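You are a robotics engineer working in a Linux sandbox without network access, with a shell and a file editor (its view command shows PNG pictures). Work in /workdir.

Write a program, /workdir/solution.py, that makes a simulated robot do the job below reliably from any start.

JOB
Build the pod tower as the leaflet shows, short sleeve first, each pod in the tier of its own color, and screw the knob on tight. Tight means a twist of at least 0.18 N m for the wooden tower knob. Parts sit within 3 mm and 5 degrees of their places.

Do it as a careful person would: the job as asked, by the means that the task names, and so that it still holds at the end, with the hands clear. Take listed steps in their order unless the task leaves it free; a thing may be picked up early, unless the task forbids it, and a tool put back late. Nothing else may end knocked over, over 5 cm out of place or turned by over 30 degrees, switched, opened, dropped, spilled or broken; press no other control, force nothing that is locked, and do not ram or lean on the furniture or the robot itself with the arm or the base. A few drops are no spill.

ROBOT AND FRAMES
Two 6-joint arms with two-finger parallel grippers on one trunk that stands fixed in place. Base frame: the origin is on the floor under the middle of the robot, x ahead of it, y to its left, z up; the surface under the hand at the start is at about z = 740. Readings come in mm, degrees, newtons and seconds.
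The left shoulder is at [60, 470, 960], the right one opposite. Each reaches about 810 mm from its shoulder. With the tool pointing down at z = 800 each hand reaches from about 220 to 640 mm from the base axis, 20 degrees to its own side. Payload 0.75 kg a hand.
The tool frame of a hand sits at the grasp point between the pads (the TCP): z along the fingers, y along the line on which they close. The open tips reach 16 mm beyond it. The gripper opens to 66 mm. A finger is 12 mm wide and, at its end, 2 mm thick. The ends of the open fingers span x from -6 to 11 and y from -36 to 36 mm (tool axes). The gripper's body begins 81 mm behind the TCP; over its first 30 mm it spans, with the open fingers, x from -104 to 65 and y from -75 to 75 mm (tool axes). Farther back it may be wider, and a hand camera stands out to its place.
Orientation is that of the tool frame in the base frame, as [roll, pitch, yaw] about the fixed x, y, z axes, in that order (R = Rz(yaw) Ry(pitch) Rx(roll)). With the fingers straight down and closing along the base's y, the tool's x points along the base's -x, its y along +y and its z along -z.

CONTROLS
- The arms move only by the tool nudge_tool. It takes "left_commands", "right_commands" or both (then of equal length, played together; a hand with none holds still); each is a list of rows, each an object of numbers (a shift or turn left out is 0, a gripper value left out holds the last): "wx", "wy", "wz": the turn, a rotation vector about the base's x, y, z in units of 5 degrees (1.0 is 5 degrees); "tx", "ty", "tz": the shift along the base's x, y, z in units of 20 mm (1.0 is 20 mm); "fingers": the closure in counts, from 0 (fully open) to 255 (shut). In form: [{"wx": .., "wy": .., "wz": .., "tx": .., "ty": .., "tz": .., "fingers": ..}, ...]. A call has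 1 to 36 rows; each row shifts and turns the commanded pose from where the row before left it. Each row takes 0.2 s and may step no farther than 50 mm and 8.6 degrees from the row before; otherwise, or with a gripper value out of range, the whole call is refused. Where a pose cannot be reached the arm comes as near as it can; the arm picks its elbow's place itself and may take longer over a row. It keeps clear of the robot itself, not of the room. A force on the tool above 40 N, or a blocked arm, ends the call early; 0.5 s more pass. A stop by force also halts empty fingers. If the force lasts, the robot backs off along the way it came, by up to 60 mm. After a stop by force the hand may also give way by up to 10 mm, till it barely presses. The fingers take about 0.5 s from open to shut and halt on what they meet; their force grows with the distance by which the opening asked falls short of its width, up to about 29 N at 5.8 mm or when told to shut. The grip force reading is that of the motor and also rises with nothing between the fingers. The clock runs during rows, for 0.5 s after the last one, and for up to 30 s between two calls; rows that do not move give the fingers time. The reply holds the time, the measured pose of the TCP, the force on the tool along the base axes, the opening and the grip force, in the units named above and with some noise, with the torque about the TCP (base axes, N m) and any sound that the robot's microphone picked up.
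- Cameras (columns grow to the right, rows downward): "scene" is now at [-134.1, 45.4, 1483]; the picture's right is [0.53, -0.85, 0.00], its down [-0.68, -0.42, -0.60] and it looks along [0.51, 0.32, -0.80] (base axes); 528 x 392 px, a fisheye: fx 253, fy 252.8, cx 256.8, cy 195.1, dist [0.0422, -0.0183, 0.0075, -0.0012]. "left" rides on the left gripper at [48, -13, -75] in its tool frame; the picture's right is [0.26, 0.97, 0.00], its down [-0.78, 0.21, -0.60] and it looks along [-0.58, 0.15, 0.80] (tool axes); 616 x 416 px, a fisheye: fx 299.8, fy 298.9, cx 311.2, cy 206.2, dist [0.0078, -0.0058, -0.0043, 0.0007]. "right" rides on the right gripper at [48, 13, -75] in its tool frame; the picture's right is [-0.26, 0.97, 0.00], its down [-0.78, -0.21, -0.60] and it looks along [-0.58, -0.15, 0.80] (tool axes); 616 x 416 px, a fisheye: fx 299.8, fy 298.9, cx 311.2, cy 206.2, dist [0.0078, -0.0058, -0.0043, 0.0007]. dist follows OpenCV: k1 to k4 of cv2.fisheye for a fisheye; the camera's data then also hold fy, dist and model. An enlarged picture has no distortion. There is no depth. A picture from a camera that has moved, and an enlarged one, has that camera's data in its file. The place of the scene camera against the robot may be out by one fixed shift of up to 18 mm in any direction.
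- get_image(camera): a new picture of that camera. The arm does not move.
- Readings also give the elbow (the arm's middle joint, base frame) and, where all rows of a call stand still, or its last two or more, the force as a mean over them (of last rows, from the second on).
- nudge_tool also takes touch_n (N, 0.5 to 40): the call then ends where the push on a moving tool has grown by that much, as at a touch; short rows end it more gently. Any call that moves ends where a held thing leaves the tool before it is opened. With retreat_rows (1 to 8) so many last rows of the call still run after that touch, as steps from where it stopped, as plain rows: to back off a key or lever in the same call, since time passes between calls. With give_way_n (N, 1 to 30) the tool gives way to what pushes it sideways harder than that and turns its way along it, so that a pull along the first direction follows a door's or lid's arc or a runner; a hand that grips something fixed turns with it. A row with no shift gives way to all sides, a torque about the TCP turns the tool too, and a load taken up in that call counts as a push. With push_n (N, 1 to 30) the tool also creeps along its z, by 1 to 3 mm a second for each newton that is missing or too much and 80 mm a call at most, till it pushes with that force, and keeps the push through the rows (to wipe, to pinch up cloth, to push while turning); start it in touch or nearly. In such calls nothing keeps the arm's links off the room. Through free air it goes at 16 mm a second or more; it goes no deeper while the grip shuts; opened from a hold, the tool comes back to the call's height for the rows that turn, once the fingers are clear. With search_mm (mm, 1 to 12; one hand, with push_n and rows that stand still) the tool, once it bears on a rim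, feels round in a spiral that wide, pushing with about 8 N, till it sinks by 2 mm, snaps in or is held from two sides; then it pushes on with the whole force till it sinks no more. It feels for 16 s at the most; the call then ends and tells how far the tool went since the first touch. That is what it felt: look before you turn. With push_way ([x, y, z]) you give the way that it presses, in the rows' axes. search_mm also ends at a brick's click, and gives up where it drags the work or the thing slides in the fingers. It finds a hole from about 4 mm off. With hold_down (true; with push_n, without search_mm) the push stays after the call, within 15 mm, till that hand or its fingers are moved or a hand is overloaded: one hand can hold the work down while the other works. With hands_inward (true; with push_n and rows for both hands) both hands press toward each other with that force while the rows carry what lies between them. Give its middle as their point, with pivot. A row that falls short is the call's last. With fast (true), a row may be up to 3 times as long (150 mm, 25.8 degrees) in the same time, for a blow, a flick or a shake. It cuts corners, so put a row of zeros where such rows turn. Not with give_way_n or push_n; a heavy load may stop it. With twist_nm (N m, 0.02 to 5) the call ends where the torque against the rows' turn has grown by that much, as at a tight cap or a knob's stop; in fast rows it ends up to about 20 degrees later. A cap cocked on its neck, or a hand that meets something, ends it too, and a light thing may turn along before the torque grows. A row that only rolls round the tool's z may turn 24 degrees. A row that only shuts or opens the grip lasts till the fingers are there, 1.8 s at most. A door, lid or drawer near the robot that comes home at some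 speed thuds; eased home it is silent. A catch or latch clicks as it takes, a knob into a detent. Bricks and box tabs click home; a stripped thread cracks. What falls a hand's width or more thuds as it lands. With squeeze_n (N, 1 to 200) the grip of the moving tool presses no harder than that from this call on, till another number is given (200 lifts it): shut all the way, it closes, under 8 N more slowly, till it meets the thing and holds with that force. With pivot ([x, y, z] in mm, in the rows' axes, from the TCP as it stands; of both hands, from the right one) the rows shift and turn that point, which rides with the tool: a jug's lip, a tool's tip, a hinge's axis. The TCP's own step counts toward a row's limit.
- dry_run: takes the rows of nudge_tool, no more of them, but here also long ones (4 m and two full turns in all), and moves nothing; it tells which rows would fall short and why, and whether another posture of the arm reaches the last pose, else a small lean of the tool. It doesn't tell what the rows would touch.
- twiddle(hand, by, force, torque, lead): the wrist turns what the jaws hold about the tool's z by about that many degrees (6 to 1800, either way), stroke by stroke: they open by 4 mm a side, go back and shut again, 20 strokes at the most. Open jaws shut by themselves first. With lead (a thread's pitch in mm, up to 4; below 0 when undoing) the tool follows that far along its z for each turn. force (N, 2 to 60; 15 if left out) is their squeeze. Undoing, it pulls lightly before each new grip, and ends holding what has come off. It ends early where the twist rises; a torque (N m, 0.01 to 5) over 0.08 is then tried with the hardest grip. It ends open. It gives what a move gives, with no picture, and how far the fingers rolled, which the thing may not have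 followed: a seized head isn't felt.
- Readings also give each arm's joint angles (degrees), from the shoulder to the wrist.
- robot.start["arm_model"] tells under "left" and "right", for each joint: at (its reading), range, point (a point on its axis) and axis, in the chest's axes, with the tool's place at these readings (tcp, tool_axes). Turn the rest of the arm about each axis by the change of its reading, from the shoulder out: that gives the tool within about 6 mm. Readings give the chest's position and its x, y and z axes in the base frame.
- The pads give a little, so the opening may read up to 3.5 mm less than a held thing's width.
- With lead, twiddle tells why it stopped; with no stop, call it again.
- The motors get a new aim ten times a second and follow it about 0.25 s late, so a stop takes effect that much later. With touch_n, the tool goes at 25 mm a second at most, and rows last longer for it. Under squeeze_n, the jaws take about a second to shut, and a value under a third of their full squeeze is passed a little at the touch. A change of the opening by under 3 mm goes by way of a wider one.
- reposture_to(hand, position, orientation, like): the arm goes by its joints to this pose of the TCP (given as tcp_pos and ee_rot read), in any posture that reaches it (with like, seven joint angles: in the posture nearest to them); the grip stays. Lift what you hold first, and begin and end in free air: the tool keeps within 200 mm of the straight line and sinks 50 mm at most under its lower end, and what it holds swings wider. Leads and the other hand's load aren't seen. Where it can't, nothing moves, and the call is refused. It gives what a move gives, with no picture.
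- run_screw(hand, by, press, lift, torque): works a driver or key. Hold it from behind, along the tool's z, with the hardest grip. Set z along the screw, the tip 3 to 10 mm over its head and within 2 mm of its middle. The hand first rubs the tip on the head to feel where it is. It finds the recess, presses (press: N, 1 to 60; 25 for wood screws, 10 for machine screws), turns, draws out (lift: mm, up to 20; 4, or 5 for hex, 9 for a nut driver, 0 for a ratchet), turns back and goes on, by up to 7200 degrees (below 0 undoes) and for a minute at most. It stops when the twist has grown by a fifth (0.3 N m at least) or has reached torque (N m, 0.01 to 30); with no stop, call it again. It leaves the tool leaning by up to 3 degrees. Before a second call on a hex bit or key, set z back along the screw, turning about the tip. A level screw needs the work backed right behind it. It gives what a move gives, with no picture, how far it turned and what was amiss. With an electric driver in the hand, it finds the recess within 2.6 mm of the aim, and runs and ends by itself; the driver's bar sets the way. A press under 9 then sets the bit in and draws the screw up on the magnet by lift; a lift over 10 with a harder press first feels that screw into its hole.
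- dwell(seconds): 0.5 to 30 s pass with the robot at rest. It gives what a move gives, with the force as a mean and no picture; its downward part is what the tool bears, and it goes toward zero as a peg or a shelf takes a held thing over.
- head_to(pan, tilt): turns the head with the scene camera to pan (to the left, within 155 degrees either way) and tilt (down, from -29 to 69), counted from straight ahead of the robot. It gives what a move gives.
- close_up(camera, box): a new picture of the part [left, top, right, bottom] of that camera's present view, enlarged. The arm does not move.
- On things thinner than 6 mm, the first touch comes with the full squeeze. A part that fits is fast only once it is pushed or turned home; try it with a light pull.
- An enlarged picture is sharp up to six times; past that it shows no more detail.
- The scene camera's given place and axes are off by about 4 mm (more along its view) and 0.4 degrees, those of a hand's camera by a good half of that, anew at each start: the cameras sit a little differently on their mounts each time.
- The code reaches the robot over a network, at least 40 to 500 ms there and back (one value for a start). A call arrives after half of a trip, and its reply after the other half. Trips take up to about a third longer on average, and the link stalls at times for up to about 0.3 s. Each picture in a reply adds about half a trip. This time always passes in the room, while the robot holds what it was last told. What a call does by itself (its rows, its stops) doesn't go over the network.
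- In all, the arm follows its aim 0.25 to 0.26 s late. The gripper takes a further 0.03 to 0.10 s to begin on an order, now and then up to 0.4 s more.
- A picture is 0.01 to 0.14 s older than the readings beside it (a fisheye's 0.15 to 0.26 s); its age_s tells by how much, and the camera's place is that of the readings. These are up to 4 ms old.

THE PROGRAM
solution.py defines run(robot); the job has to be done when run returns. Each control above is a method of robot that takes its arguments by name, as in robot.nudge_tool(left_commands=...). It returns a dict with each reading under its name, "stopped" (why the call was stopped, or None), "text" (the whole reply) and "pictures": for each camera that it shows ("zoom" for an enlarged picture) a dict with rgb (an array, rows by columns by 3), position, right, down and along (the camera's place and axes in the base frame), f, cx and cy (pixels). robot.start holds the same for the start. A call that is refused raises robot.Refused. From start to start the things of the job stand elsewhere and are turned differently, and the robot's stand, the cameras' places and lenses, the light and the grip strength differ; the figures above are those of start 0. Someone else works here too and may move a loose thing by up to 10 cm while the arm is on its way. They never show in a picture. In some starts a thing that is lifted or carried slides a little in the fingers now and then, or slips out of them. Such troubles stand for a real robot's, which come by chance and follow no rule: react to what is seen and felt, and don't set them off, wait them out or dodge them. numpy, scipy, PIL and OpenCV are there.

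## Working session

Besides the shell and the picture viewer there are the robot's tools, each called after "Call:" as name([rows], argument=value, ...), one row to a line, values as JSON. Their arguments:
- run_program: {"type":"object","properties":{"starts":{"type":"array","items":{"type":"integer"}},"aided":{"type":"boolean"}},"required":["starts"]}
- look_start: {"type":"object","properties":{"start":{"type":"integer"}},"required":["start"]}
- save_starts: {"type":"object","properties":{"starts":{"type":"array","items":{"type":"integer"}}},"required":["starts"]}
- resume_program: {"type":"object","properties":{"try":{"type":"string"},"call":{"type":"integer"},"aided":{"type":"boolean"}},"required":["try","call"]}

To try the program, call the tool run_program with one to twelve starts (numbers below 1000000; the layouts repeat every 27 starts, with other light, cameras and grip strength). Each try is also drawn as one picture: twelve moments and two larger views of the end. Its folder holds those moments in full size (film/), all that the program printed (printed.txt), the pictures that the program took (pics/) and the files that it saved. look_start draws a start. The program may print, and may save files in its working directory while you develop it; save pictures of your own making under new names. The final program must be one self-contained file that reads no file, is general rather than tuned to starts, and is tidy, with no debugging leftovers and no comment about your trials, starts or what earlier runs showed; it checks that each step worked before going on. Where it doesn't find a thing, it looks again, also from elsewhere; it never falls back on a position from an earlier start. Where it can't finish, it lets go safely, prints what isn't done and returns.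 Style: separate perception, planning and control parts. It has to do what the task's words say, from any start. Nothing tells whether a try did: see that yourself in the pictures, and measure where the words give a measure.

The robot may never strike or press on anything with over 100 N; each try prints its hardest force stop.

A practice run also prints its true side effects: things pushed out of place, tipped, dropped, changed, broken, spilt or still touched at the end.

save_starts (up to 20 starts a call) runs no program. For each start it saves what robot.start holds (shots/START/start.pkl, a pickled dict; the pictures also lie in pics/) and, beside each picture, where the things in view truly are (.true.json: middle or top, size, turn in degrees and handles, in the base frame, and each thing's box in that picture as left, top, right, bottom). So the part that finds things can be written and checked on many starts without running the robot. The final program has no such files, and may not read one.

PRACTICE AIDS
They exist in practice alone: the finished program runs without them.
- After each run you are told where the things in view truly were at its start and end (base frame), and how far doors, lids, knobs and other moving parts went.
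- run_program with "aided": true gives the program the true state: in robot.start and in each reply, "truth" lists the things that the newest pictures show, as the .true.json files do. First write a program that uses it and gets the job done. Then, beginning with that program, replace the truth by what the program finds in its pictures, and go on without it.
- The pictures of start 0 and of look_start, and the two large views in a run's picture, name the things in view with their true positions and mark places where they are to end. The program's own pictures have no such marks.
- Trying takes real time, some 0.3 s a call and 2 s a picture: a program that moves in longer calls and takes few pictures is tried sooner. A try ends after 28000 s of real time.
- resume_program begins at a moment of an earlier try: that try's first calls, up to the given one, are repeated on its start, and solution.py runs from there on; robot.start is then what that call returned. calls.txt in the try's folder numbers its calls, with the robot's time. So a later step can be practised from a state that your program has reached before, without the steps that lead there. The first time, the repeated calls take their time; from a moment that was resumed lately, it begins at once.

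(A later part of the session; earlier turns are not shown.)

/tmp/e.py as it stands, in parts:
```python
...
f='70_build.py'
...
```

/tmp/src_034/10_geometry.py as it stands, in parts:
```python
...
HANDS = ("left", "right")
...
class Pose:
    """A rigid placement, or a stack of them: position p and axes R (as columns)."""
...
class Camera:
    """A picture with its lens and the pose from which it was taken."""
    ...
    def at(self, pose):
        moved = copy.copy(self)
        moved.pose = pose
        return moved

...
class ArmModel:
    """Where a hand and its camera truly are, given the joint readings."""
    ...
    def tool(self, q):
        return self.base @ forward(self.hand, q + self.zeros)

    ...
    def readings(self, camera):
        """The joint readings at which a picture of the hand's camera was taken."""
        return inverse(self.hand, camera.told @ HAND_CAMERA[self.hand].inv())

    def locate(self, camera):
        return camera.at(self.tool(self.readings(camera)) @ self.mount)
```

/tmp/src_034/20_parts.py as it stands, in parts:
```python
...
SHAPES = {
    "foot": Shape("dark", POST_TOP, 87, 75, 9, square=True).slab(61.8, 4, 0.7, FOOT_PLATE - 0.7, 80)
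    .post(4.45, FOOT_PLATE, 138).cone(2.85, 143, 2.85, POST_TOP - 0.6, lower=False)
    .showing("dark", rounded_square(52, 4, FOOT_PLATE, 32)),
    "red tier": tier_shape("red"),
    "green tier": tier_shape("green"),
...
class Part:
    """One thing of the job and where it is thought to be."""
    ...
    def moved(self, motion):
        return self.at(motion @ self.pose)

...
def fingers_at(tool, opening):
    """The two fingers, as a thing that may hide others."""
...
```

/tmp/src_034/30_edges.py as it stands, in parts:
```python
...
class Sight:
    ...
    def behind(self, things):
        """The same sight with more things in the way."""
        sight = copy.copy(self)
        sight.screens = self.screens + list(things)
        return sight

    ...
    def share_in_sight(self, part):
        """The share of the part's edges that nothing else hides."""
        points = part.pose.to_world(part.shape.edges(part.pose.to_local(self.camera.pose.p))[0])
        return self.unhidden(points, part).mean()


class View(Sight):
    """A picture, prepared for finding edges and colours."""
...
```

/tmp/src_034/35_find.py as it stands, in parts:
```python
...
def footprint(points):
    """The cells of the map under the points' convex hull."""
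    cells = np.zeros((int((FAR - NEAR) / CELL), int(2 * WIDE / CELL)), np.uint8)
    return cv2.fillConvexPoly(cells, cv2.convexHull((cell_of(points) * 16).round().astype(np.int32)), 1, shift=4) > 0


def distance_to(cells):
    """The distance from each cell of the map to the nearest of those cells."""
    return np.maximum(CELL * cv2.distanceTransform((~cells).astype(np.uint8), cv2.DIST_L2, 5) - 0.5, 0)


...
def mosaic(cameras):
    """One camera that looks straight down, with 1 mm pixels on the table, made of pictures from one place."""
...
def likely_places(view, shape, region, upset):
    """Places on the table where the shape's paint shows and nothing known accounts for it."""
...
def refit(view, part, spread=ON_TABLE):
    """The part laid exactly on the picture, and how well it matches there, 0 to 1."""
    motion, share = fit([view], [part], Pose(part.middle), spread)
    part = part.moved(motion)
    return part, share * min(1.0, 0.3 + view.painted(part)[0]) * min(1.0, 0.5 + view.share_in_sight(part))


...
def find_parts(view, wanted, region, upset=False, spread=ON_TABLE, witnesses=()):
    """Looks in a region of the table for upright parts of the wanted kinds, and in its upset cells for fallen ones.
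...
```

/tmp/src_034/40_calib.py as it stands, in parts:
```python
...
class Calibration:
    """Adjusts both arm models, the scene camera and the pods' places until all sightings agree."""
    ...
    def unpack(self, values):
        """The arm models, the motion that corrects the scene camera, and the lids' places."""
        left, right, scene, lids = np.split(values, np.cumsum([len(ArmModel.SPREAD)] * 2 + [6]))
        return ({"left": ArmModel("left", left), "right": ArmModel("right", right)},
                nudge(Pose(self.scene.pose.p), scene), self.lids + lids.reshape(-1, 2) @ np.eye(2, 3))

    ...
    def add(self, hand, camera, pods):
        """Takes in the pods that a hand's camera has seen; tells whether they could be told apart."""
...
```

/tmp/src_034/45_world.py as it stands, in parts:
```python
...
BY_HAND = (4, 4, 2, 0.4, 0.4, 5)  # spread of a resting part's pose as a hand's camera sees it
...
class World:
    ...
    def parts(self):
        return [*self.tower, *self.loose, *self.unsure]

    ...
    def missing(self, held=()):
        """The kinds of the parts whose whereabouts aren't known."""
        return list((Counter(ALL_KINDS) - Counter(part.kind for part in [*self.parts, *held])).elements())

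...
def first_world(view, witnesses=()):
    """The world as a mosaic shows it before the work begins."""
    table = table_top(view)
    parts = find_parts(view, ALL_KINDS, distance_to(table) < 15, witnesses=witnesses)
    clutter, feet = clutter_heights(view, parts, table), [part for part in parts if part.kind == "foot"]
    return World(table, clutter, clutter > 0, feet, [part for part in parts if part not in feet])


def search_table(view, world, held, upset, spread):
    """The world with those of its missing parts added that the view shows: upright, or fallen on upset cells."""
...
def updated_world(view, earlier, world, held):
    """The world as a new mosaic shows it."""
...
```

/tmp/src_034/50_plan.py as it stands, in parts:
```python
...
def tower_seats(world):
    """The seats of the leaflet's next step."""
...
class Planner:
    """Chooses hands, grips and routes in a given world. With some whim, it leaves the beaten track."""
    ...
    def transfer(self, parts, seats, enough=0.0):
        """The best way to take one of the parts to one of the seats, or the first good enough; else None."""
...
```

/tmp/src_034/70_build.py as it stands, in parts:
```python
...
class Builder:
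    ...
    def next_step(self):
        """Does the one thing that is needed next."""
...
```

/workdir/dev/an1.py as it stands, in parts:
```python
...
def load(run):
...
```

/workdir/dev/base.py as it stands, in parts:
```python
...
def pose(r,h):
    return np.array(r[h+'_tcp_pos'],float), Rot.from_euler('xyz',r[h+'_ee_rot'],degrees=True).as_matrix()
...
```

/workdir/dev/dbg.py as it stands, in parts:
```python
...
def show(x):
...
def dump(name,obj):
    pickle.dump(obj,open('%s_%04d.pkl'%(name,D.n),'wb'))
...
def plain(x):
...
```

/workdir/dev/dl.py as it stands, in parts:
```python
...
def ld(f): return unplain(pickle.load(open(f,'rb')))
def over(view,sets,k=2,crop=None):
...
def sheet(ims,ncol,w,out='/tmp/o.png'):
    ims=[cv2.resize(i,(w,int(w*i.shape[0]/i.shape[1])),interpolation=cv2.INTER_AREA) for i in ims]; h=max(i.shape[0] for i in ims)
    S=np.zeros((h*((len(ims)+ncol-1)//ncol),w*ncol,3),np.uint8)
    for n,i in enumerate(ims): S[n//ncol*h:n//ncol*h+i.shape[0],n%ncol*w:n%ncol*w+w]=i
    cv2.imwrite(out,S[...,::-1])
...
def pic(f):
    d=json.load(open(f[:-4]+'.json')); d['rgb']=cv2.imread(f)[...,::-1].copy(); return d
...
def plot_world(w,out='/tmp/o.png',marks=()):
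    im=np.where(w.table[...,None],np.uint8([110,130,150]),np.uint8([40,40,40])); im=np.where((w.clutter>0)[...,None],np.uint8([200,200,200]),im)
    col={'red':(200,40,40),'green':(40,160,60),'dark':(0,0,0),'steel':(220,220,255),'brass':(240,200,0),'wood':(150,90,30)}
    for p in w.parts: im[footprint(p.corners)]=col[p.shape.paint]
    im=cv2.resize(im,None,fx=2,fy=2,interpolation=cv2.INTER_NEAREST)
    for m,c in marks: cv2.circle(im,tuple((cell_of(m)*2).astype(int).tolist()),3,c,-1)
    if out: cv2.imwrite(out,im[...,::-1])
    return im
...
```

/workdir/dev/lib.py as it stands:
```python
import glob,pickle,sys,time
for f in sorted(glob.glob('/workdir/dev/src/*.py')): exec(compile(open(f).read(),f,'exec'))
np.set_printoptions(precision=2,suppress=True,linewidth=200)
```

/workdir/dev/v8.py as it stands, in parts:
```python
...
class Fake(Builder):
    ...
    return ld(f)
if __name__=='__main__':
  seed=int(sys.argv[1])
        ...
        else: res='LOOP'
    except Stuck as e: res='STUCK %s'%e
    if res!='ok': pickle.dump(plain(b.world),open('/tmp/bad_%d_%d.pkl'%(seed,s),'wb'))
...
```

```bash
cd /workdir && cat dev/src/30_edges.py dev/src/35_find.py dev/src/40_calib.py
```

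```text
# ======================================================================================
# Perception: laying the parts' shapes over the edges and colours in a picture
# ======================================================================================

# Range of hue and least saturation of each paint, in the plane of log(red / green), log(blue / green).
PAINTS = {"red": (-22, 25, 0.4), "green": (175, 245, 0.28), "brass": (-105, -64, 0.3), "wood": (-68, -30, 0.2),
          "steel": (80, 175, 0.0)}
WHITE = np.array([0.03, -0.1], np.float32)


def sample(image, pixels):
    """The image's values at an array of pixel positions with two leading axes."""
    pixels = np.clip(pixels, -1e4, 1e4).astype(np.float32)
    return cv2.remap(image, pixels[..., 0], pixels[..., 1], cv2.INTER_LINEAR, borderMode=cv2.BORDER_REPLICATE)


def blurred(image, sigma):
    return cv2.GaussianBlur(image.astype(np.float32), (0, 0), sigma)


def disc(radius):
    return cv2.getStructuringElement(cv2.MORPH_ELLIPSE, (2 * int(radius) + 1,) * 2)


def opened(mask, radius):
    """The mask, as ones and zeros, without its specks and slivers."""
    return cv2.morphologyEx(mask.astype(np.float32), cv2.MORPH_OPEN, disc(radius))


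def nudge(frame, step):
    """The motion that shifts and turns by the six values of step, in and about the frame."""
    return frame @ Pose(step[:3], turn(step[3:])) @ frame.inv()


class Sight:
    """What a camera can see past the things that are in its way."""

    def __init__(self, camera, screens=()):
        self.camera, self.screens = camera, list(screens)

    def behind(self, things):
        """The same sight with more things in the way."""
        sight = copy.copy(self)
        sight.screens = self.screens + list(things)
        return sight

    def covered_by(self, parts, margin=0):
        """Which pixels the parts cover."""
        cover = np.zeros(self.camera.size[::-1], np.uint8)
        for part in parts:
            for solid in part.shape.solids:
                pixels = self.camera.project(part.pose.to_world(solid.corners))
                cv2.fillConvexPoly(cover, cv2.convexHull(np.clip(pixels, -1e4, 1e4).round().astype(np.int32)), 1)
        return cv2.dilate(cover, disc(margin)) > 0

    def unhidden(self, points, part, fellows=()):
        """Which of the part's points are in the picture and not behind a fellow or a screen."""
        camera, eye = self.camera, self.camera.pose.p
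        seen = camera.shows(camera.project(points), 3) & (camera.pose.to_local(points)[:, 2] > 15)
        for other in [*fellows, *self.screens]:
            sizes = [np.hypot(p.shape.radius, p.shape.height / 2) / norm(p.middle - eye) for p in (part, other)]
            apart = np.radians(angle_between(part.middle - eye, other.middle - eye))
            if other is not part and seen.any() and apart < np.arcsin(np.minimum(sizes, 1)).sum():
                seen[seen] = ~other.hides(points[seen], eye, -0.4 if other in fellows else 0.6)
        return seen

    def edges(self, parts):
        """Visible edge points of the parts, their pixels, the normals there and the pixels per mm."""
        camera, eye = self.camera, self.camera.pose.p
        found = []
        for part in parts:
            points, tangents = part.shape.edges(part.pose.to_local(eye))
            points, tangents = part.pose.to_world(points), tangents @ part.pose.R.T
            found.append(np.c_[points, tangents][self.unhidden(points, part, parts)])
        points, tangents = np.split(np.concatenate(found), 2, axis=1)
        pixels = camera.project(points)
        normals = unit(camera.project(points + 0.2 * tangents) - pixels) @ [[0, 1], [-1, 0]]
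        across = unit(np.cross(tangents, points - eye))
        scale = abs(((camera.project(points + 0.2 * across) - pixels) * normals).sum(1)) / 0.2
        return points, pixels, normals, scale

    def share_in_sight(self, part):
        """The share of the part's edges that nothing else hides."""
        points = part.pose.to_world(part.shape.edges(part.pose.to_local(self.camera.pose.p))[0])
        return self.unhidden(points, part).mean()


class View(Sight):
    """A picture, prepared for finding edges and colours."""

    def __init__(self, camera, screens=()):
        super().__init__(camera, screens)
        self.image = blurred(np.log(camera.rgb + np.float32(20)), 0.8)
        smooth = np.log(blurred(camera.rgb, 1.2) + 4)
        self.tint = smooth[..., ::2] - smooth[..., 1:2] - WHITE
        self.light = smooth.mean(2)
        self._maps = {}

    def paint(self, name):
        """Where the picture shows that paint."""
        if name not in self._maps:
            hue, saturation = np.degrees(np.arctan2(self.tint[..., 1], self.tint[..., 0])), norm(self.tint)
            light = self.light - np.percentile(self.light[::4, ::4], 60)
            low, high, least = PAINTS.get(name, (0, 0, 0))
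            plain = {"dark": light < -0.35, "pale": (light > -0.35) & (saturation < 0.3),
                     "steel": (light < 0.25) & (saturation < 0.15),
                     "speck": cv2.morphologyEx(light, cv2.MORPH_BLACKHAT, np.ones((25, 25))) > 0.3,
                     "glint": cv2.morphologyEx(light, cv2.MORPH_TOPHAT, np.ones((25, 25))) > 0.3}
            shows = ((hue - low) % 360 < high - low) & (saturation > least) | plain.get(name, False)
            self._maps[name] = shows.astype(np.float32)
        return self._maps[name]

    def differs(self, earlier):
        """Where the picture has changed since an earlier one of the same camera."""
        return norm(blurred(self.image - earlier.image, 1.5)) > 0.2

    def nearest_edges(self, pixels, normals, reach):
        """Offset along each normal of the likeliest edge within reach pixels, and its clearness, 0 to 1."""
        steps = np.linspace(-1, 1, 25)
        lines = pixels[:, None] + (reach[:, None] * steps)[..., None] * normals[:, None]
        along = (normals @ [[0, 1], [-1, 0]])[:, None]
        rise = sum(sample(self.image, lines + k * along + normals[:, None])
                   - sample(self.image, lines + k * along - normals[:, None]) for k in (-1.5, 0, 1.5)) / 3
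        strength = norm(rise)
        peak = (strength[:, 1:-1] >= strength[:, :-2]) & (strength[:, 1:-1] >= strength[:, 2:])
        merit = peak * np.sqrt(strength[:, 1:-1]) * np.exp(-steps[1:-1] ** 2)
        rows, best = np.arange(len(pixels)), merit.argmax(1) + 1
        low, top, high = (strength[rows, best + k] for k in (-1, 0, 1))
        fine = np.clip(0.5 * (high - low) / (2 * top - low - high + 1e-9), -0.5, 0.5)
        offset = (steps[best] + fine / 12) * reach
        agreement, grain = self._grain((pixels + offset[:, None] * normals)[None], normals, 1.0)
        aligned = np.clip(4 * agreement[0] / (grain[0] + 1e-6) - 2, 0, 1)
        return offset, peak.any(1) * aligned * np.clip((top - 0.02) / 0.06, 0, 1)

    def _grain(self, pixels, normals, blur):
        """How strongly the picture is edged across each normal, and in whatever direction."""
        blur = 1.4 ** max(round(np.log(blur) / np.log(1.4)), -2)
        if blur not in self._maps:
            gx, gy = (cv2.Sobel(self.image, -1, 1 - k, k) / 4 for k in (0, 1))
            tensor = np.stack([(gx * gx - gy * gy).sum(2), 2 * (gx * gy).sum(2)], -1)
            self._maps[blur] = blurred(tensor / np.sqrt(norm(tensor) + 1e-6)[..., None], blur) * (1 + blur / 2)
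        doubled = np.stack([normals[..., 0] ** 2 - normals[..., 1] ** 2, 2 * normals[..., 0] * normals[..., 1]], -1)
        tensor = sample(self._maps[blur], pixels)
        return np.maximum((tensor * doubled).sum(-1), 0), norm(tensor)

    def painted(self, part, shifts=np.zeros((1, 3))):
        """The share of the part's paints that shows where it should, after each of the shifts.

        The ends of a lying part may be in deep shade, so only its main paint counts.
        """
        share, eye = np.ones(len(shifts)), self.camera.pose.p
        for paint in [part.shape.paint] if 30 < part.pose.lean < 150 else part.shape.spots:
            points = part.pose.to_world(part.shape.spots[paint])
            points = points[self.unhidden(points, part) & ~part.hides(points + 3 * unit(eye - points), eye, 0.5)]
            if len(points) > 3:
                share *= sample(self.paint(paint), self.camera.project(points + shifts[:, None])).mean(1)
        return share

    def merits(self, parts, shifts, blur):
        """How well the parts match the picture after each of the shifts; blur is in mm."""
        points, _, normals, scale = self.edges(parts)
        if len(points) < 20:
            return np.zeros(len(shifts))
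        edged = (self._grain(self.camera.project(points + some[:, None]), normals, blur * np.median(scale))[0]
                 for some in np.array_split(shifts, len(shifts) // 200 + 1))
        sums = np.concatenate([(values / (values + 0.12)).sum(1) for values in edged])
        return sums / (len(points) + 10) * (0.4 + 0.6 * self.painted(parts[-1], shifts))


def best_motion(views, parts, turns, shifts, blur):
    """The one of the turns, followed by one of the shifts, that matches the parts best with the pictures."""
    merits = np.array([sum(view.merits([part.moved(motion) for part in parts], shifts, blur) for view in views)
                       for motion in turns])
    row, column = np.unravel_index(merits.argmax(), merits.shape)
    return turns[row].shifted(shifts[column])


def fit(views, parts, frame, spread, reaches=(3.0, 2.0, 1.2, 0.8)):
    """The motion, of about that spread in the frame, that lays the parts on the pictures' edges.

    Also gives the share of the visible edge points that were found.
    """
    step, spread = np.zeros(6), np.asarray(spread, float)
    for reach in reaches:
        motion, rows = nudge(frame, step), []
        probes = [nudge(frame, step + 0.01 * e) @ motion.inv() for e in np.eye(6)]
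        for view in views:
            points, pixels, normals, scale = view.edges([part.moved(motion) for part in parts])
            if len(points):
                offset, clear = view.nearest_edges(pixels, normals, reach * scale + 1.5)
                slopes = [((view.camera.project(p.to_world(points)) - pixels) * normals).sum(1) / 0.01 for p in probes]
                rows.append(np.c_[np.stack([offset, *slopes], 1) / (0.15 * scale + 0.3)[:, None], clear])
        if sum(map(len, rows)) < 12:
            return Pose(), 0.0
        rows, change = np.concatenate(rows), np.zeros(6)
        offset, slopes, clear = rows[:, 0], rows[:, 1:7], rows[:, 7]
        for width in (3 * reach, 2 * reach, 1.5 * reach, 1.5 * reach):
            weight = clear / (1 + ((offset - slopes @ change) / width) ** 2) ** 2 / 2.5 ** 2
            change = np.linalg.solve(slopes.T @ (slopes * weight[:, None]) + np.diag(spread ** -2),
                                     slopes.T @ (weight * offset) - step / spread ** 2)
        step = step + change
    return nudge(frame, step), float(np.mean(clear * (abs(offset - slopes @ change) < 2.5)))

# ======================================================================================
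# Perception: finding the parts, the table and whatever else stands on it
# ======================================================================================

NEAR, FAR, WIDE = 150.0, 900.0, 750.0  # the stretch of the table's level that is mapped
CELL = 2.5
ON_TABLE = (4, 4, 0.01, 0.01, 0.01, 5)  # spread of a resting part's pose
SURE_MATCH, GOOD_MATCH, FAIR_MATCH = 0.7, 0.55, 0.45  # enough to be sure of a part, to find it, and to know it again


def level_points(cell, z=TABLE):
    """A grid over the mapped stretch: rows run from far to near, columns from left to right."""
    x, y = np.meshgrid(np.arange(FAR, NEAR, -cell), np.arange(WIDE, -WIDE, -cell), indexing="ij")
    return np.stack([x, y, np.full_like(x, z)], -1)


def cell_of(points):
    """Column and row in the maps, not rounded."""
    return (np.array([WIDE, FAR]) - np.asarray(points)[..., 1::-1]) / CELL


def footprint(points):
    """The cells of the map under the points' convex hull."""
    cells = np.zeros((int((FAR - NEAR) / CELL), int(2 * WIDE / CELL)), np.uint8)
    return cv2.fillConvexPoly(cells, cv2.convexHull((cell_of(points) * 16).round().astype(np.int32)), 1, shift=4) > 0


def distance_to(cells):
    """The distance from each cell of the map to the nearest of those cells."""
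    return np.maximum(CELL * cv2.distanceTransform((~cells).astype(np.uint8), cv2.DIST_L2, 5) - 0.5, 0)


def look_up(cells, points):
    """A map's values under the points."""
    column, row = np.clip(cell_of(points).round().astype(int), 0, np.array(cells.shape[1::-1]) - 1).T
    return cells[row, column]


def flat_shifts(reach, step):
    steps = np.arange(-(reach // step), reach // step + 1) * step
    return lattice(steps, steps, [0])


def mosaic(cameras):
    """One camera that looks straight down, with 1 mm pixels on the table, made of pictures from one place."""
    size, eye = (int(FAR - NEAR), int(2 * WIDE)), cameras[0].pose.p
    rgb, best = np.zeros((*size, 3), np.uint8), np.full(size, -np.inf, np.float32)
    for camera in cameras:
        pixels = cv2.resize(camera.project(level_points(5.0) + [-2, -2, 0]).astype(np.float32), size[::-1])
        inside = np.minimum(pixels, np.float32(camera.size - 1) - pixels).min(-1)
        worth = np.where(inside > 0, inside + np.float32(camera.focal[0]), inside)
        rgb[worth > best] = sample(camera.rgb, pixels)[worth > best]
        best = np.maximum(best, worth)
    return Camera({"rgb": rgb, "position": eye, "right": [0, -1, 0], "down": [-1, 0, 0], "along": [0, 0, -1],
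                   "f": eye[2] - TABLE, "cx": WIDE - eye[1], "cy": FAR - eye[0]})


def likely_places(view, shape, region, upset):
    """Places on the table where the shape's paint shows and nothing known accounts for it."""
    points = level_points(2 * CELL, TABLE + min(shape.height * 0.7, 12 if shape.square else 40))
    pixels, bare = view.camera.project(points), ~view.covered_by(view.screens, 3)
    cover = sample(view.paint(shape.paint) * bare, pixels)
    if shape.paint == "steel":
        glints = sample(view.paint("glint") * bare, pixels) * upset[::2, ::2]
        cover = np.maximum(cover * sample(view.paint("speck"), pixels), glints)
    cover *= view.camera.shows(pixels) * region[::2, ::2]
    size = shape.radius / (2 * CELL)
    cover = blurred(cover, 0.6 * size) - blurred(cover, 1.8 * size)
    peaks = (cover >= cv2.dilate(cover, disc(size))) & (cover > 0.1)
    return points[peaks][np.argsort(-cover[peaks])][:14, :2]


def refit(view, part, spread=ON_TABLE):
    """The part laid exactly on the picture, and how well it matches there, 0 to 1."""
    motion, share = fit([view], [part], Pose(part.middle), spread)
    part = part.moved(motion)
    return part, share * min(1.0, 0.3 + view.painted(part)[0]) * min(1.0, 0.5 + view.share_in_sight(part))


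def yaws_about(place, angles):
    return [nudge(Pose(place), [0, 0, 0, 0, 0, angle]) for angle in angles]


def match_near(view, kind, place, rest, spread=ON_TABLE):
    """The best match for a part that rests in the given way near the place."""
    part = Part(kind, rest.shifted([*place, TABLE]))
    shifts = flat_shifts(18 + 0.4 * part.shape.height * (not part.shape.square), 3)
    sets = [range(0, 90, 5)] if part.shape.square else [range(k, 360, 16) for k in (0, 8)] if 5 < rest.lean < 175 else [[0]]
    motions = [best_motion([view], [part], yaws_about(part.middle, angles), shifts, 2.0) for angles in sets]
    return max((refit(view, part.moved(motion), spread) for motion in motions), key=lambda match: match[1])


def find_parts(view, wanted, region, upset=False, spread=ON_TABLE, witnesses=()):
    """Looks in a region of the table for upright parts of the wanted kinds, and in its upset cells for fallen ones.

    Other cameras may bear witness where two matches vie with each other.
    """
    found, upset = [], region & upset
    for _, kinds in itertools.groupby(SHAPES, lambda k: (SHAPES[k].paint, SHAPES[k].square)):
        missing = [kind for kind in kinds for _ in range(wanted.count(kind))]
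        if not missing:
            continue
        rest_of_view = view.behind(found)
        matches = [match_near(rest_of_view, kind, place, rest, spread)
                   for place in likely_places(rest_of_view, SHAPES[missing[0]], region, upset)
                   for kind in sorted(set(missing))
                   for rest in (SHAPES[kind].rests() if look_up(upset, place) else [Pose()])]
        ranks = {part: match for part, match in matches if match > GOOD_MATCH}
        for witness in map(View, witnesses):
            for part in ranks:
                ranks[part] += 2 * witness.merits([part], flat_shifts(3, 1), 1.0).max() / len(witnesses)
        for part in sorted(ranks, key=ranks.get, reverse=True):
            if part.kind in missing and not any(overlap(part, other) for other in found):
                missing.remove(part.kind)
                found.append(part)
    return found


def attitudes(shape):
    """Axes of a part in all ways of lying that look different, some 20 degrees apart."""
    for lean in range(0, 61, 12) if shape.square else range(0, 91 if shape.two_way else 181, 18):
        for azimuth in np.linspace(0, 360, int(18 * np.sin(np.radians(lean))) + 1, endpoint=False):
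            for spin in range(0, 90, 12) if shape.square else [0]:
                yield rz(azimuth) @ ry(lean) @ rz(spin - azimuth)


def find_stray(views, kind, places):
    """The best match for a part that lies in any way, and on whatever, near one of the places."""
    shape, options = SHAPES[kind], []
    steps = np.arange(-4, 5) * (8 if shape.square else 3.5)
    shifts = lattice(steps, steps, steps[1:-1] / (1 + shape.square))
    for place, axes in itertools.product(places, attitudes(shape)):
        part = Part(kind, Pose(place - shape.height / 2 * axes[:, 2], axes))
        merits = sum(view.merits([part], shifts, 4.0 if shape.square else 2.0) for view in views)
        merits[part.corners[:, 2].min() + shifts[:, 2] < TABLE - 6] = 0
        options.append((merits.max(), part.moved(Pose(shifts[merits.argmax()]))))
    matches = []
    for _, part in sorted(options, key=lambda option: -option[0])[:12]:
        for reaches in ((6.0, 4.0, 3.0), (3.0, 2.0, 1.5)):
            part = part.moved(fit(views, [part], Pose(part.middle), (4, 4, 4, 10, 10, 10), reaches)[0])
        shares = [refit(view, part, (2, 2, 2, 2, 2, 2))[1] for view in views if view.share_in_sight(part) > 0.35]
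        matches.append((part, sum(shares) / max(len(shares), 2)))
    return max(matches, key=lambda match: match[1])


def overlap(a, b):
    """Whether two resting parts would take up the same room."""
    sizes = [0.7 * p.shape.radius if p.shape.square else min(p.shape.radius, p.shape.height / 2) for p in (a, b)]
    return norm((a.middle - b.middle)[:2]) < 0.9 * sum(sizes) + 8 * (a.shape.paint == b.shape.paint)


def bare_table(view):
    """Which pixels of a mosaic show the bare table top."""
    middle = np.s_[250:550:4, 300:-300:4]
    tint = np.median(view.tint[middle].reshape(-1, 2), axis=0)
    bare = (norm(blurred(view.tint, 1.5) - tint) < 0.13) & (view.light > np.median(view.light[middle]) - 0.9)
    bare = opened(bare, 2).astype(np.uint8)
    _, patches, stats, _ = cv2.connectedComponentsWithStats(bare)
    return patches == 1 + stats[1:, cv2.CC_STAT_AREA].argmax(), bare > 0


def table_top(view):
    """The cells of the map that lie on the table."""
    outline = cv2.convexHull(cv2.findNonZero(bare_table(view)[0].astype(np.uint8)))
    top = cv2.fillConvexPoly(np.zeros(view.light.shape, np.float32), outline, 1)
    return sample(top, view.camera.project(level_points(CELL))) > 0.5


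def clutter_heights(view, parts, table):
    """How high, at the most, things that are no part of the job stand on each cell of the table."""
    strange = opened(~bare_table(view)[1] & ~view.covered_by(parts, 6), 5)
    strange = cv2.morphologyEx(strange, cv2.MORPH_CLOSE, disc(5))
    hidden = np.maximum(strange, view.covered_by(parts, 6))
    standing = table & (sample(strange, view.camera.project(level_points(CELL))) > 0.5)
    heights = np.zeros(table.shape, np.float32)
    for height in range(20, 300, 20):
        heights[standing] = height
        standing &= sample(hidden, view.camera.project(level_points(CELL, TABLE + height))) > 0.5
    return heights

# ======================================================================================
# Perception: learning the errors of the arms and cameras from the pods' lids
# ======================================================================================

POD_TOP = np.array([0, 0, SHAPES["red pod"].height])


class Calibration:
    """Adjusts both arm models, the scene camera and the pods' places until all sightings agree."""

    SCENE_SPREAD = np.array([11, 11, 11, 0.4, 0.4, 0.4])

    def __init__(self, scene, pods):
        self.scene, self.kinds = scene, [pod.kind for pod in pods]
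        self.lids = np.array([pod.pose.to_world(POD_TOP) for pod in pods])
        self.sightings = []
        self.spread = np.r_[ArmModel.SPREAD, ArmModel.SPREAD, self.SCENE_SPREAD, np.full(2 * len(pods), 50.0)]
        self.values = np.zeros(len(self.spread))

    def unpack(self, values):
        """The arm models, the motion that corrects the scene camera, and the lids' places."""
        left, right, scene, lids = np.split(values, np.cumsum([len(ArmModel.SPREAD)] * 2 + [6]))
        return ({"left": ArmModel("left", left), "right": ArmModel("right", right)},
                nudge(Pose(self.scene.pose.p), scene), self.lids + lids.reshape(-1, 2) @ np.eye(2, 3))

    def misses(self, values):
        """By how much each lid is seen away from where it should be, in units of the expected noise."""
        models, correction, lids = self.unpack(values)
        misses = [(self.scene.at(correction @ self.scene.pose).project(lids) - self.scene.project(self.lids)) / 0.4]
        for hand, q, camera, numbers, pixels in self.sightings:
            misses.append((camera.at(models[hand].tool(q) @ models[hand].mount).project(lids[numbers]) - pixels) / 0.6)
        return np.concatenate(misses)

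    def add(self, hand, camera, pods):
        """Takes in the pods that a hand's camera has seen; tells whether they could be told apart."""
        models, _, lids = self.unpack(self.values)
        seen = np.array([pod.pose.to_world(POD_TOP) for pod in pods]).reshape(-1, 3)
        numbers, chosen = self._pair(seen, [pod.kind for pod in pods], lids)
        if len(numbers) < 3:
            return False
        self.sightings.append((hand, models[hand].readings(camera), camera, numbers, camera.project(seen[chosen])))
        self.values = least_squares(self._residuals, self.values, x_scale=self.spread, max_nfev=12).x
        return True

    def _residuals(self, values):
        misses = self.misses(values)
        soft = 1 + (norm(misses)[:, None] / 3) ** 2
        return np.r_[(misses / soft ** 0.25).ravel(), values / self.spread]

    def _pair(self, seen, kinds, lids):
        """Matches the seen lids with the known ones, allowing for a common shift and turn."""
        alike = np.array([[a == b for b in kinds] for a in self.kinds]).reshape(len(lids), -1)
        best, pairs = -np.inf, ([], [])
        for (known, new), yaw in itertools.product(np.argwhere(alike), range(-9, 10, 3)):
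            shift = norm(lids[known] - seen[new])
            distances = norm(lids[:, None] - ((seen - seen[new]) @ rz(yaw).T + lids[known])) + 1000 * ~alike
            rows, columns = linear_sum_assignment(np.minimum(distances, 30))
            worth = (30 - np.minimum(distances[rows, columns], 30)).sum() - 0.2 * shift
            if shift < 90 and worth > best:
                close = distances[rows, columns] < 30
                best, pairs = worth, (rows[close], columns[close])
        return pairs
```

```bash
cd /workdir && cat >> dev/dl.py <<'EOF'
def mosaics(run):
    """all survey mosaics of a plain run, uncorrected"""
    fs=sorted(glob.glob('/workdir/runs/%s/pics/*.png'%run),key=lambda f:int(os.path.basename(f).split('_')[0]))[3:]
    fs=[f for f in fs if json.load(open(f[:-4]+'.json'))['position'][2]>1400]
    for k in range(1,len(fs)-2,3): yield os.path.basename(fs[k]),lambda k=k:View(mosaic([Camera(pic(f)) for f in fs[:1]+fs[k:k+3]]))
EOF
cat > /tmp/t13.py <<'EOF'
exec(open('/workdir/dev/dl.py').read())
ms=list(mosaics('034_start122'))
v=ms[0][1](); w=first_world(v)
for p in w.parts: print(show(p))
print(w.missing())
v2=ms[-1][1](); w2=first_world(v2); print(w2.missing())
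pickle.dump(plain(w2),open('/tmp/w122.pkl','wb'))
a=over(v2,[(w2.parts,(255,255,0))],1)[100:620,300:1300]
b=cv2.resize(plot_world(w2,None),(1500,750))[100:620,300:1300]
sheet([a,b],1,1000)
EOF
python /tmp/t13.py
```

```text
foot@[454.5 -54.1 740. ]
red tier@[534.8 112.7 740. ]
green tier@[ 587.6 -319.3  740. ]
red pod@[307.4  13.2 740. ]
red pod@[ 346.  -266.3  740. ]
red pod@[ 402.7 -167.6  740. ]
red pod@[651.2 237.6 740. ]
green pod@[362.9  85.8 740. ]
green pod@[ 365.  -363.7  740. ]
green pod@[482.4 302.3 740. ]
green pod@[ 571.3 -157.3  740. ]
knob@[600.1 -20.1 740. ]
ferrule@[ 411.3 -244.9  740. ]
long sleeve@[ 609.  -174.9  740. ]
short sleeve@[ 635.7 -181.2  740. ]
[]
[]
```

View /tmp/o.png

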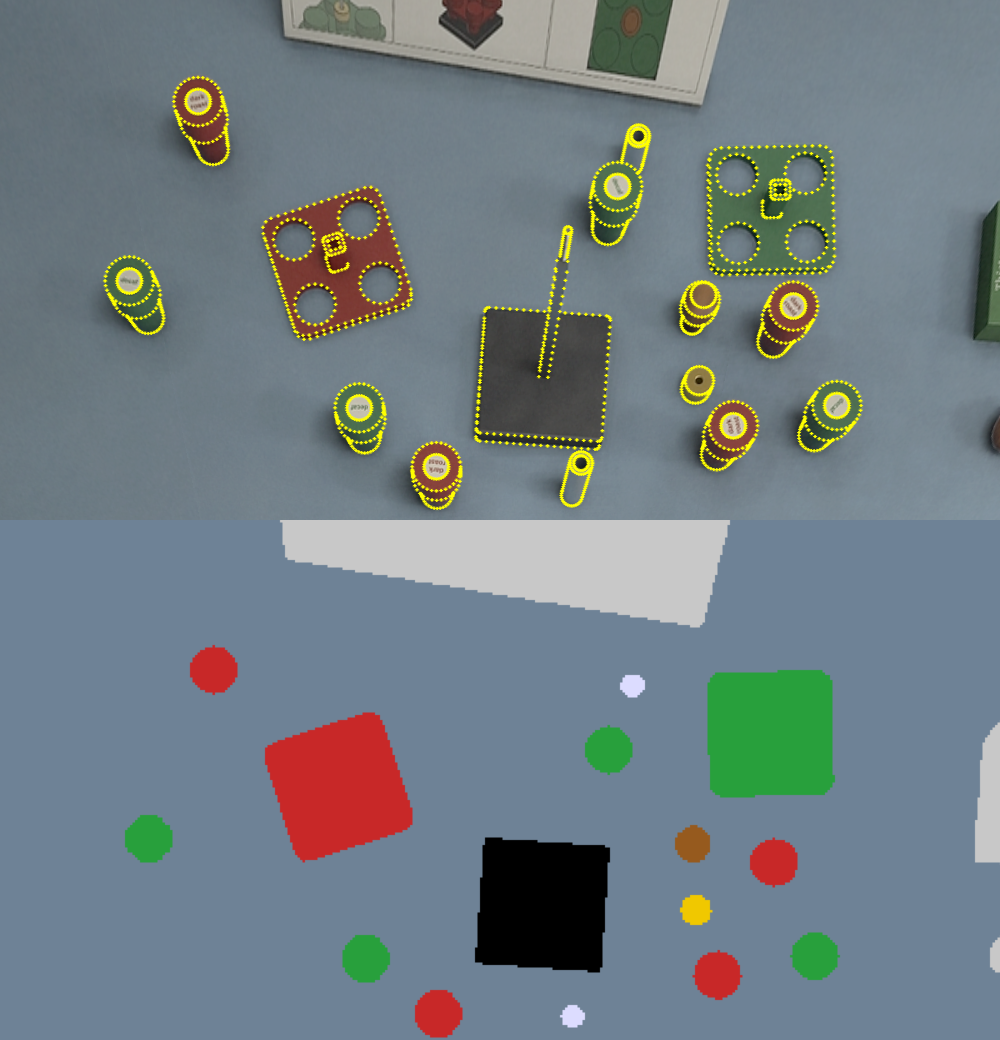

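```bash
cd /workdir && cat > /tmp/t14.py <<'EOF'
exec(open('/workdir/dev/v8.py').read().split("if __name__")[0])
w=ld('/tmp/w122.pkl')
w=replace(w,tower=[p.moved(Pose([6,2.5,0])) for p in w.tower],loose=[p.moved(Pose([6,2.5,0])) for p in w.loose])
for p in w.loose:
    if 'sleeve' in p.kind: print(show(p))
base=[p for p in w.loose if 'sleeve' not in p.kind]
for name,sl in (('true',[Part('short sleeve',Pose([641,-179,740])),Part('long sleeve',Pose([311,-118,740]))]),('phantom',[Part('short sleeve',Pose([641,-179,740])),Part('long sleeve',Pose([615,-172,740]))])):
    b=Fake(replace(w,loose=base+sl),None); res='ok'
    try:
        for i in range(45):
            if len(b.world.tower)==15: break
            b.next_step()
    except Stuck as e: res='STUCK %s'%e
    print(name,res,b.txt)
EOF
python /tmp/t14.py; awk '{print $3}' runs/034_start122/calls.txt | tail -60 | uniq -c | tr '\n' ' '; tail -30 runs/034_start122/calls.txt | cut -c1-40 | tr '\n' ';'
```

```text
long sleeve@[ 311.  -118.8  740. ]
short sleeve@[ 641.8 -178.7  740. ]
true ok ['ssR50', 'rtL40', 'rpL30', 'rpR30', 'rpR20', 'rpR40', 'lsR0', 'gtR10', 'gpR0', 'gpL20', 'gpR30', 'gpL40', 'fR0', 'kR0']
phantom ok ['ssR30', 'rtL40', 'rpL30', 'rpR30', 'rpR20', 'rpR40', 'lsR30', 'gtR10', 'gpR0', 'gpL20', 'gpR30', 'gpL40', 'fR0', 'kR0']
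     60 s 103 300.7 s nudge_tool;104 303.4 s nudge_tool;105 304.5 s nudge_tool;106 305.7 s nudge_tool;107 307.9 s nudge_tool;108 313.8 s nudge_tool;109 314.1 s close_up;110 314.6 s close_up;111 315.2 s close_up;112 325.5 s close_up;113 326.0 s close_up;114 326.5 s close_up;115 336.8 s close_up;116 337.4 s close_up;117 337.9 s close_up;118 348.3 s close_up;119 348.8 s close_up;120 349.2 s close_up;121 359.2 s close_up;122 359.7 s close_up;123 360.3 s close_up;124 370.4 s close_up;125 370.8 s close_up;126 371.3 s close_up;127 381.6 s close_up;128 382.1 s close_up;129 382.6 s close_up;130 392.9 s close_up;131 393.4 s close_up;132 393.9 s close_up;
```

```bash
cd /workdir && cat > /tmp/t15.py <<'EOF'
exec(open('/workdir/dev/dl.py').read())
for s in (14,16): print([show(p) for p in ld('/tmp/w%d.pkl'%s).parts if 'pod' not in p.kind])
EOF
python /tmp/t15.py; ls runs | tr '\n' ' ' | tail -c 900; cat runs/034_start122/calls.txt | awk '{printf "%s:%s:%s ", $1,$2,substr($4,1,1)}' | tail -c 1200
```

```text
['foot@[457.7 -49.  740. ]', 'red tier@[539.4 118.8 740. ]', 'green tier@[ 589.2 -312.4  740. ]', 'knob@[603.8 -14.7 740. ]', 'ferrule@[ 413.6 -238.4  740. ]', 'long sleeve@[ 308.1 -115.7  740. ]', 'short sleeve@[ 641. -179.  740.]']
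['foot@[451.9  28.8 740. ]', 'red tier@[570.  217.7 740. ]', 'green tier@[ 535.1 -137.5  740. ]', 'knob@[433.8 162.9 740. ]', 'ferrule@[ 307.5 -262.5  740. ]', 'long sleeve@[ 274.2 -103.4  740. ]', 'short sleeve@[303.2  94.4 740. ]']
_start10 021_start11 021_start12 021_start13 021_start14 021_start15 022_start1 023_start1 023_start2 023_start3 024_start2 025_start1 025_start2 025_start3 025_start4 025_start5 025_start6 026_start4 027_start10 027_start11 027_start12 027_start13 027_start14 027_start15 027_start2 027_start4 027_start6 027_start7 027_start8 027_start9 028_start16 028_start17 028_start18 028_start19 028_start20 028_start21 028_start22 028_start23 028_start24 028_start25 028_start26 029_start10 029_start2 029_start24 029_start25 029_start4 029_start7 029_start8 030_start100 030_start101 030_start102 030_start103 030_start104 030_start105 030_start106 030_start107 031_start108 031_start109 031_start110 031_start111 031_start112 031_start113 032_start114 032_start115 032_start116 032_start117 032_start118 032_start119 033_start0 034_start120 034_start121 034_start122 034_start123 034_start124 034_start125 :73.2:g 27:79.1:n 28:79.5:g 29:85.6:n 30:86.0:g 31:92.0:n 32:96.1:n 33:96.5:g 34:104.0:n 35:104.3:g 36:109.7:n 37:110.1:g 38:119.0:n 39:121.5:n 40:121.8:g 41:127.1:n 42:127.5:g 43:136.2:n 44:144.2:n 45:148.3:n 46:148.7:g 47:157.5:n 48:160.8:n 49:161.2:g 50:168.7:n 51:169.0:c 52:169.5:c 53:170.0:c 54:182.3:n 55:186.9:n 56:187.3:g 57:197.2:n 58:197.5:c 59:198.1:c 60:198.6:c 61:202.1:n 62:210.1:n 63:210.5:g 64:213.2:n 65:214.5:n 66:215.6:n 67:217.4:n 68:219.7:n 69:222.5:n 70:222.9:g 71:226.1:n 72:228.8:n 73:229.9:n 74:231.2:n 75:233.5:n 76:240.0:n 77:240.3:c 78:240.8:c 79:241.3:c 80:244.5:n 81:249.6:n 82:250.0:g 83:252.7:n 84:253.8:n 85:255.0:n 86:258.3:n 87:259.4:n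 88:260.6:n 89:262.9:n 90:268.2:n 91:268.5:c 92:269.1:c 93:269.6:c 94:274.2:n 95:279.6:n 96:280.1:g 97:283.0:n 98:284.3:n 99:286.4:n 100:288.8:n 101:296.6:n 102:297.1:c 103:300.7:n 104:303.4:n 105:304.5:n 106:305.7:n 107:307.9:n 108:313.8:n 109:314.1:c 110:314.6:c 111:315.2:c 112:325.5:c 113:326.0:c 114:326.5:c 115:336.8:c 116:337.4:c 117:337.9:c 118:348.3:c 119:348.8:c 120:349.2:c 121:359.2:c 122:359.7:c 123:360.3:c 124:370.4:c 125:370.8:c 126:371.3:c 127:381.6:c 128:382.1:c 129:382.6:c 130:392.9:c 131:393.4:c 132:393.9:c 
```

```bash
cd /workdir && cat >> dev/dl.py <<'EOF'
def replay_setup(run):
    fs=sorted(glob.glob('/workdir/runs/%s/pics/*.png'%run),key=lambda f:int(os.path.basename(f).split('_')[0]))[5:]
    cams=[(os.path.basename(f).split('_')[1][:-4],Camera(pic(f))) for f in fs]
    whole=cams[0][1]; v=View(mosaic([c for _,c in cams[:4]])); w=first_world(v); pods=[p for p in w.loose if p.kind.endswith('pod')]
    cal=Calibration(v.camera,pods); region=distance_to(np.any([footprint(p.corners) for p in pods],axis=0))<70; models={h:ArmModel(h) for h in HANDS}; shots=[]; k=4
    while cams[k][0]!='zoom':
        h,c=cams[k]; k+=1; c=models[h].locate(c); view=View(c,[fingers_at(models[h].tool(models[h].readings(c)),66)])
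        if cal.add(h,c,find_parts(view,[p.kind for p in pods],region,spread=(8,8,8,2,2,5))): shots.append((h,c))
        models=cal.unpack(cal.values)[0]
    corr=cal.unpack(cal.values)[1]; zs=[c for n,c in cams[k:] if c.pose.p[2]>1400]
    ms=[(lambda i=i:View(mosaic([t.at(corr@t.told) for t in [whole]+zs[i:i+3]]))) for i in range(0,len(zs)-2,3)]
    return models,corr,ms,[models[h].locate(c) for h,c in shots],cams[k:]
EOF
cat > /tmp/t16.py <<'EOF'
exec(open('/workdir/dev/dl.py').read())
models,corr,ms,wit,_=replay_setup('034_start122')
print({h:m.zeros for h,m in models.items()},corr.p)
v=ms[0](); w=first_world(v,wit); print([show(p) for p in w.loose if 'pod' not in p.kind],w.missing())
for m in ms[1:7]:
    v2=m(); w=updated_world(v2,v,w,[]); v=v2; print(show(w.foot),[show(p) for p in w.loose if 'pod' not in p.kind],w.missing())
pickle.dump(plain((w,{h:m.__dict__ for h,m in models.items()})),open('/tmp/w122.pkl','wb'))
plot_world(w)
pl=Planner(w,models); print(show(pl.transfer([p for p in w.loose if p.kind=='short sleeve'],tower_seats(w))))
EOF
python /tmp/t16.py
```

```text
{'left': array([-0.3,  0.2, -0.3,  0.8,  0.4, -1.3]), 'right': array([ 0.3, -0. , -0.3, -1.1,  1. ,  3.1])} [3.4 6.7 0.7]
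['red tier@[539.9 114.1 740. ]', 'green tier@[ 589.4 -317.5  740. ]', 'knob@[604.2 -19.2 740. ]', 'ferrule@[ 414. -243.  740.]', 'long sleeve@[ 308.7 -119.5  740. ]'] ['short sleeve']
foot@[458.4 -53.1 740. ] ['red tier@[540.  114.1 740. ]', 'green tier@[ 589.4 -317.5  740. ]', 'knob@[604.2 -19.2 740. ]', 'ferrule@[ 414. -243.  740.]', 'long sleeve@[ 308.7 -119.5  740. ]', 'short sleeve@[ 638.4 -180.   740. ]'] []
foot@[458.5 -53.1 740. ] ['red tier@[539.9 114.1 740. ]', 'green tier@[ 589.4 -317.5  740. ]', 'knob@[604.1 -19.3 740. ]', 'ferrule@[ 414. -243.  740.]', 'long sleeve@[ 308.7 -119.5  740. ]', 'short sleeve@[ 638.4 -180.   740. ]'] []
foot@[420.2 -90.4 740. ] ['red tier@[539.9 114.1 740. ]', 'green tier@[ 589.4 -317.5  740. ]', 'knob@[604.2 -19.3 740. ]', 'ferrule@[ 414. -243.  740.]', 'long sleeve@[ 308.8 -119.5  740. ]', 'short sleeve@[ 638.4 -180.   740. ]'] []
foot@[420.1 -90.3 740. ] ['red tier@[539.9 114.1 740. ]', 'green tier@[ 589.4 -317.5  740. ]', 'ferrule@[ 414. -243.  740.]', 'long sleeve@[ 308.7 -119.5  740. ]', 'short sleeve@[ 638.4 -180.   740. ]', 'knob@[ 480. -240.  740.]'] []
foot@[420.2 -90.4 740. ] ['red tier@[540.  114.1 740. ]', 'green tier@[ 589.4 -317.5  740. ]', 'ferrule@[ 414. -243.  740.]', 'long sleeve@[ 308.7 -119.5  740. ]', 'short sleeve@[ 638.4 -180.1  740. ]', 'knob@[ 480. -240.  740.]'] []
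foot@[420.2 -90.4 740. ] ['red tier@[539.9 114.1 740. ]', 'green tier@[ 589.4 -317.5  740. ]', 'ferrule@[ 413.9 -243.   740. ]', 'long sleeve@[ 308.7 -119.5  740. ]', 'short sleeve@[ 638.4 -180.1  740. ]', 'knob@[ 479.9 -240.   740. ]'] []
T(short sleeve@[ 638.4 -180.1  740. ] tilt45 cost2.2 Pl(right post [420.2 -90.4 754. ] rel32))/workdir/dev/src/35_find.py:31: RuntimeWarning: overflow encountered in multiply
  return np.maximum(CELL * cv2.distanceTransform((~cells).astype(np.uint8), cv2.DIST_L2, 5) - 0.5, 0)
```

```bash
cd /workdir && cat > /tmp/t16.py <<'EOF'
exec(open('/workdir/dev/dl.py').read())
models,corr,ms,wit,cams=replay_setup('034_start122')
v=ms[0](); w=first_world(v,wit)
h,c=[x for x in cams if x[0]!='zoom'][0]
view=View(models[h].locate(c),[fingers_at(models[h].tool(models[h].readings(c)),66)])
w2=search_table(view,w,[],w.table,BY_HAND); new=[p for p in w2.loose if p not in w.loose]
print([(show(p),p.pose.lean,refit(view.behind(w.parts),p,BY_HAND)[1]) for p in new])
true=Part('short sleeve',Pose([638.4,-180,740])); print('true',refit(view.behind(w.parts),true,BY_HAND)[1],refit(v.behind(w.parts),true)[1],v.behind(w.parts).share_in_sight(true))
print(likely_places(v.behind(w.parts[:-1]),SHAPES['short sleeve'],distance_to(w.table)<15,np.zeros_like(w.table)))
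sheet([over(view,[(w.parts,(255,255,0))]+[(new,(255,0,255))]*len(new),2)],1,1232)
EOF
python /tmp/t16.py
```

```text
[('short sleeve@[838.2 289.8 750.6]', np.float64(90.04889924628718), 0.9833333333333333)]
true 0.8236779858318429 0.7727409874182917 0.875
[[ 840. -130.]
 [ 330. -125.]
 [ 245. -155.]
 [ 350. -525.]
 [ 240. -225.]
 [ 830. -190.]
 [ 245. -705.]
 [ 760.    5.]
 [ 305. -105.]
 [ 740.  -25.]
 [ 865. -645.]
 [ 240. -680.]
 [ 645. -180.]
 [ 240. -620.]]
```

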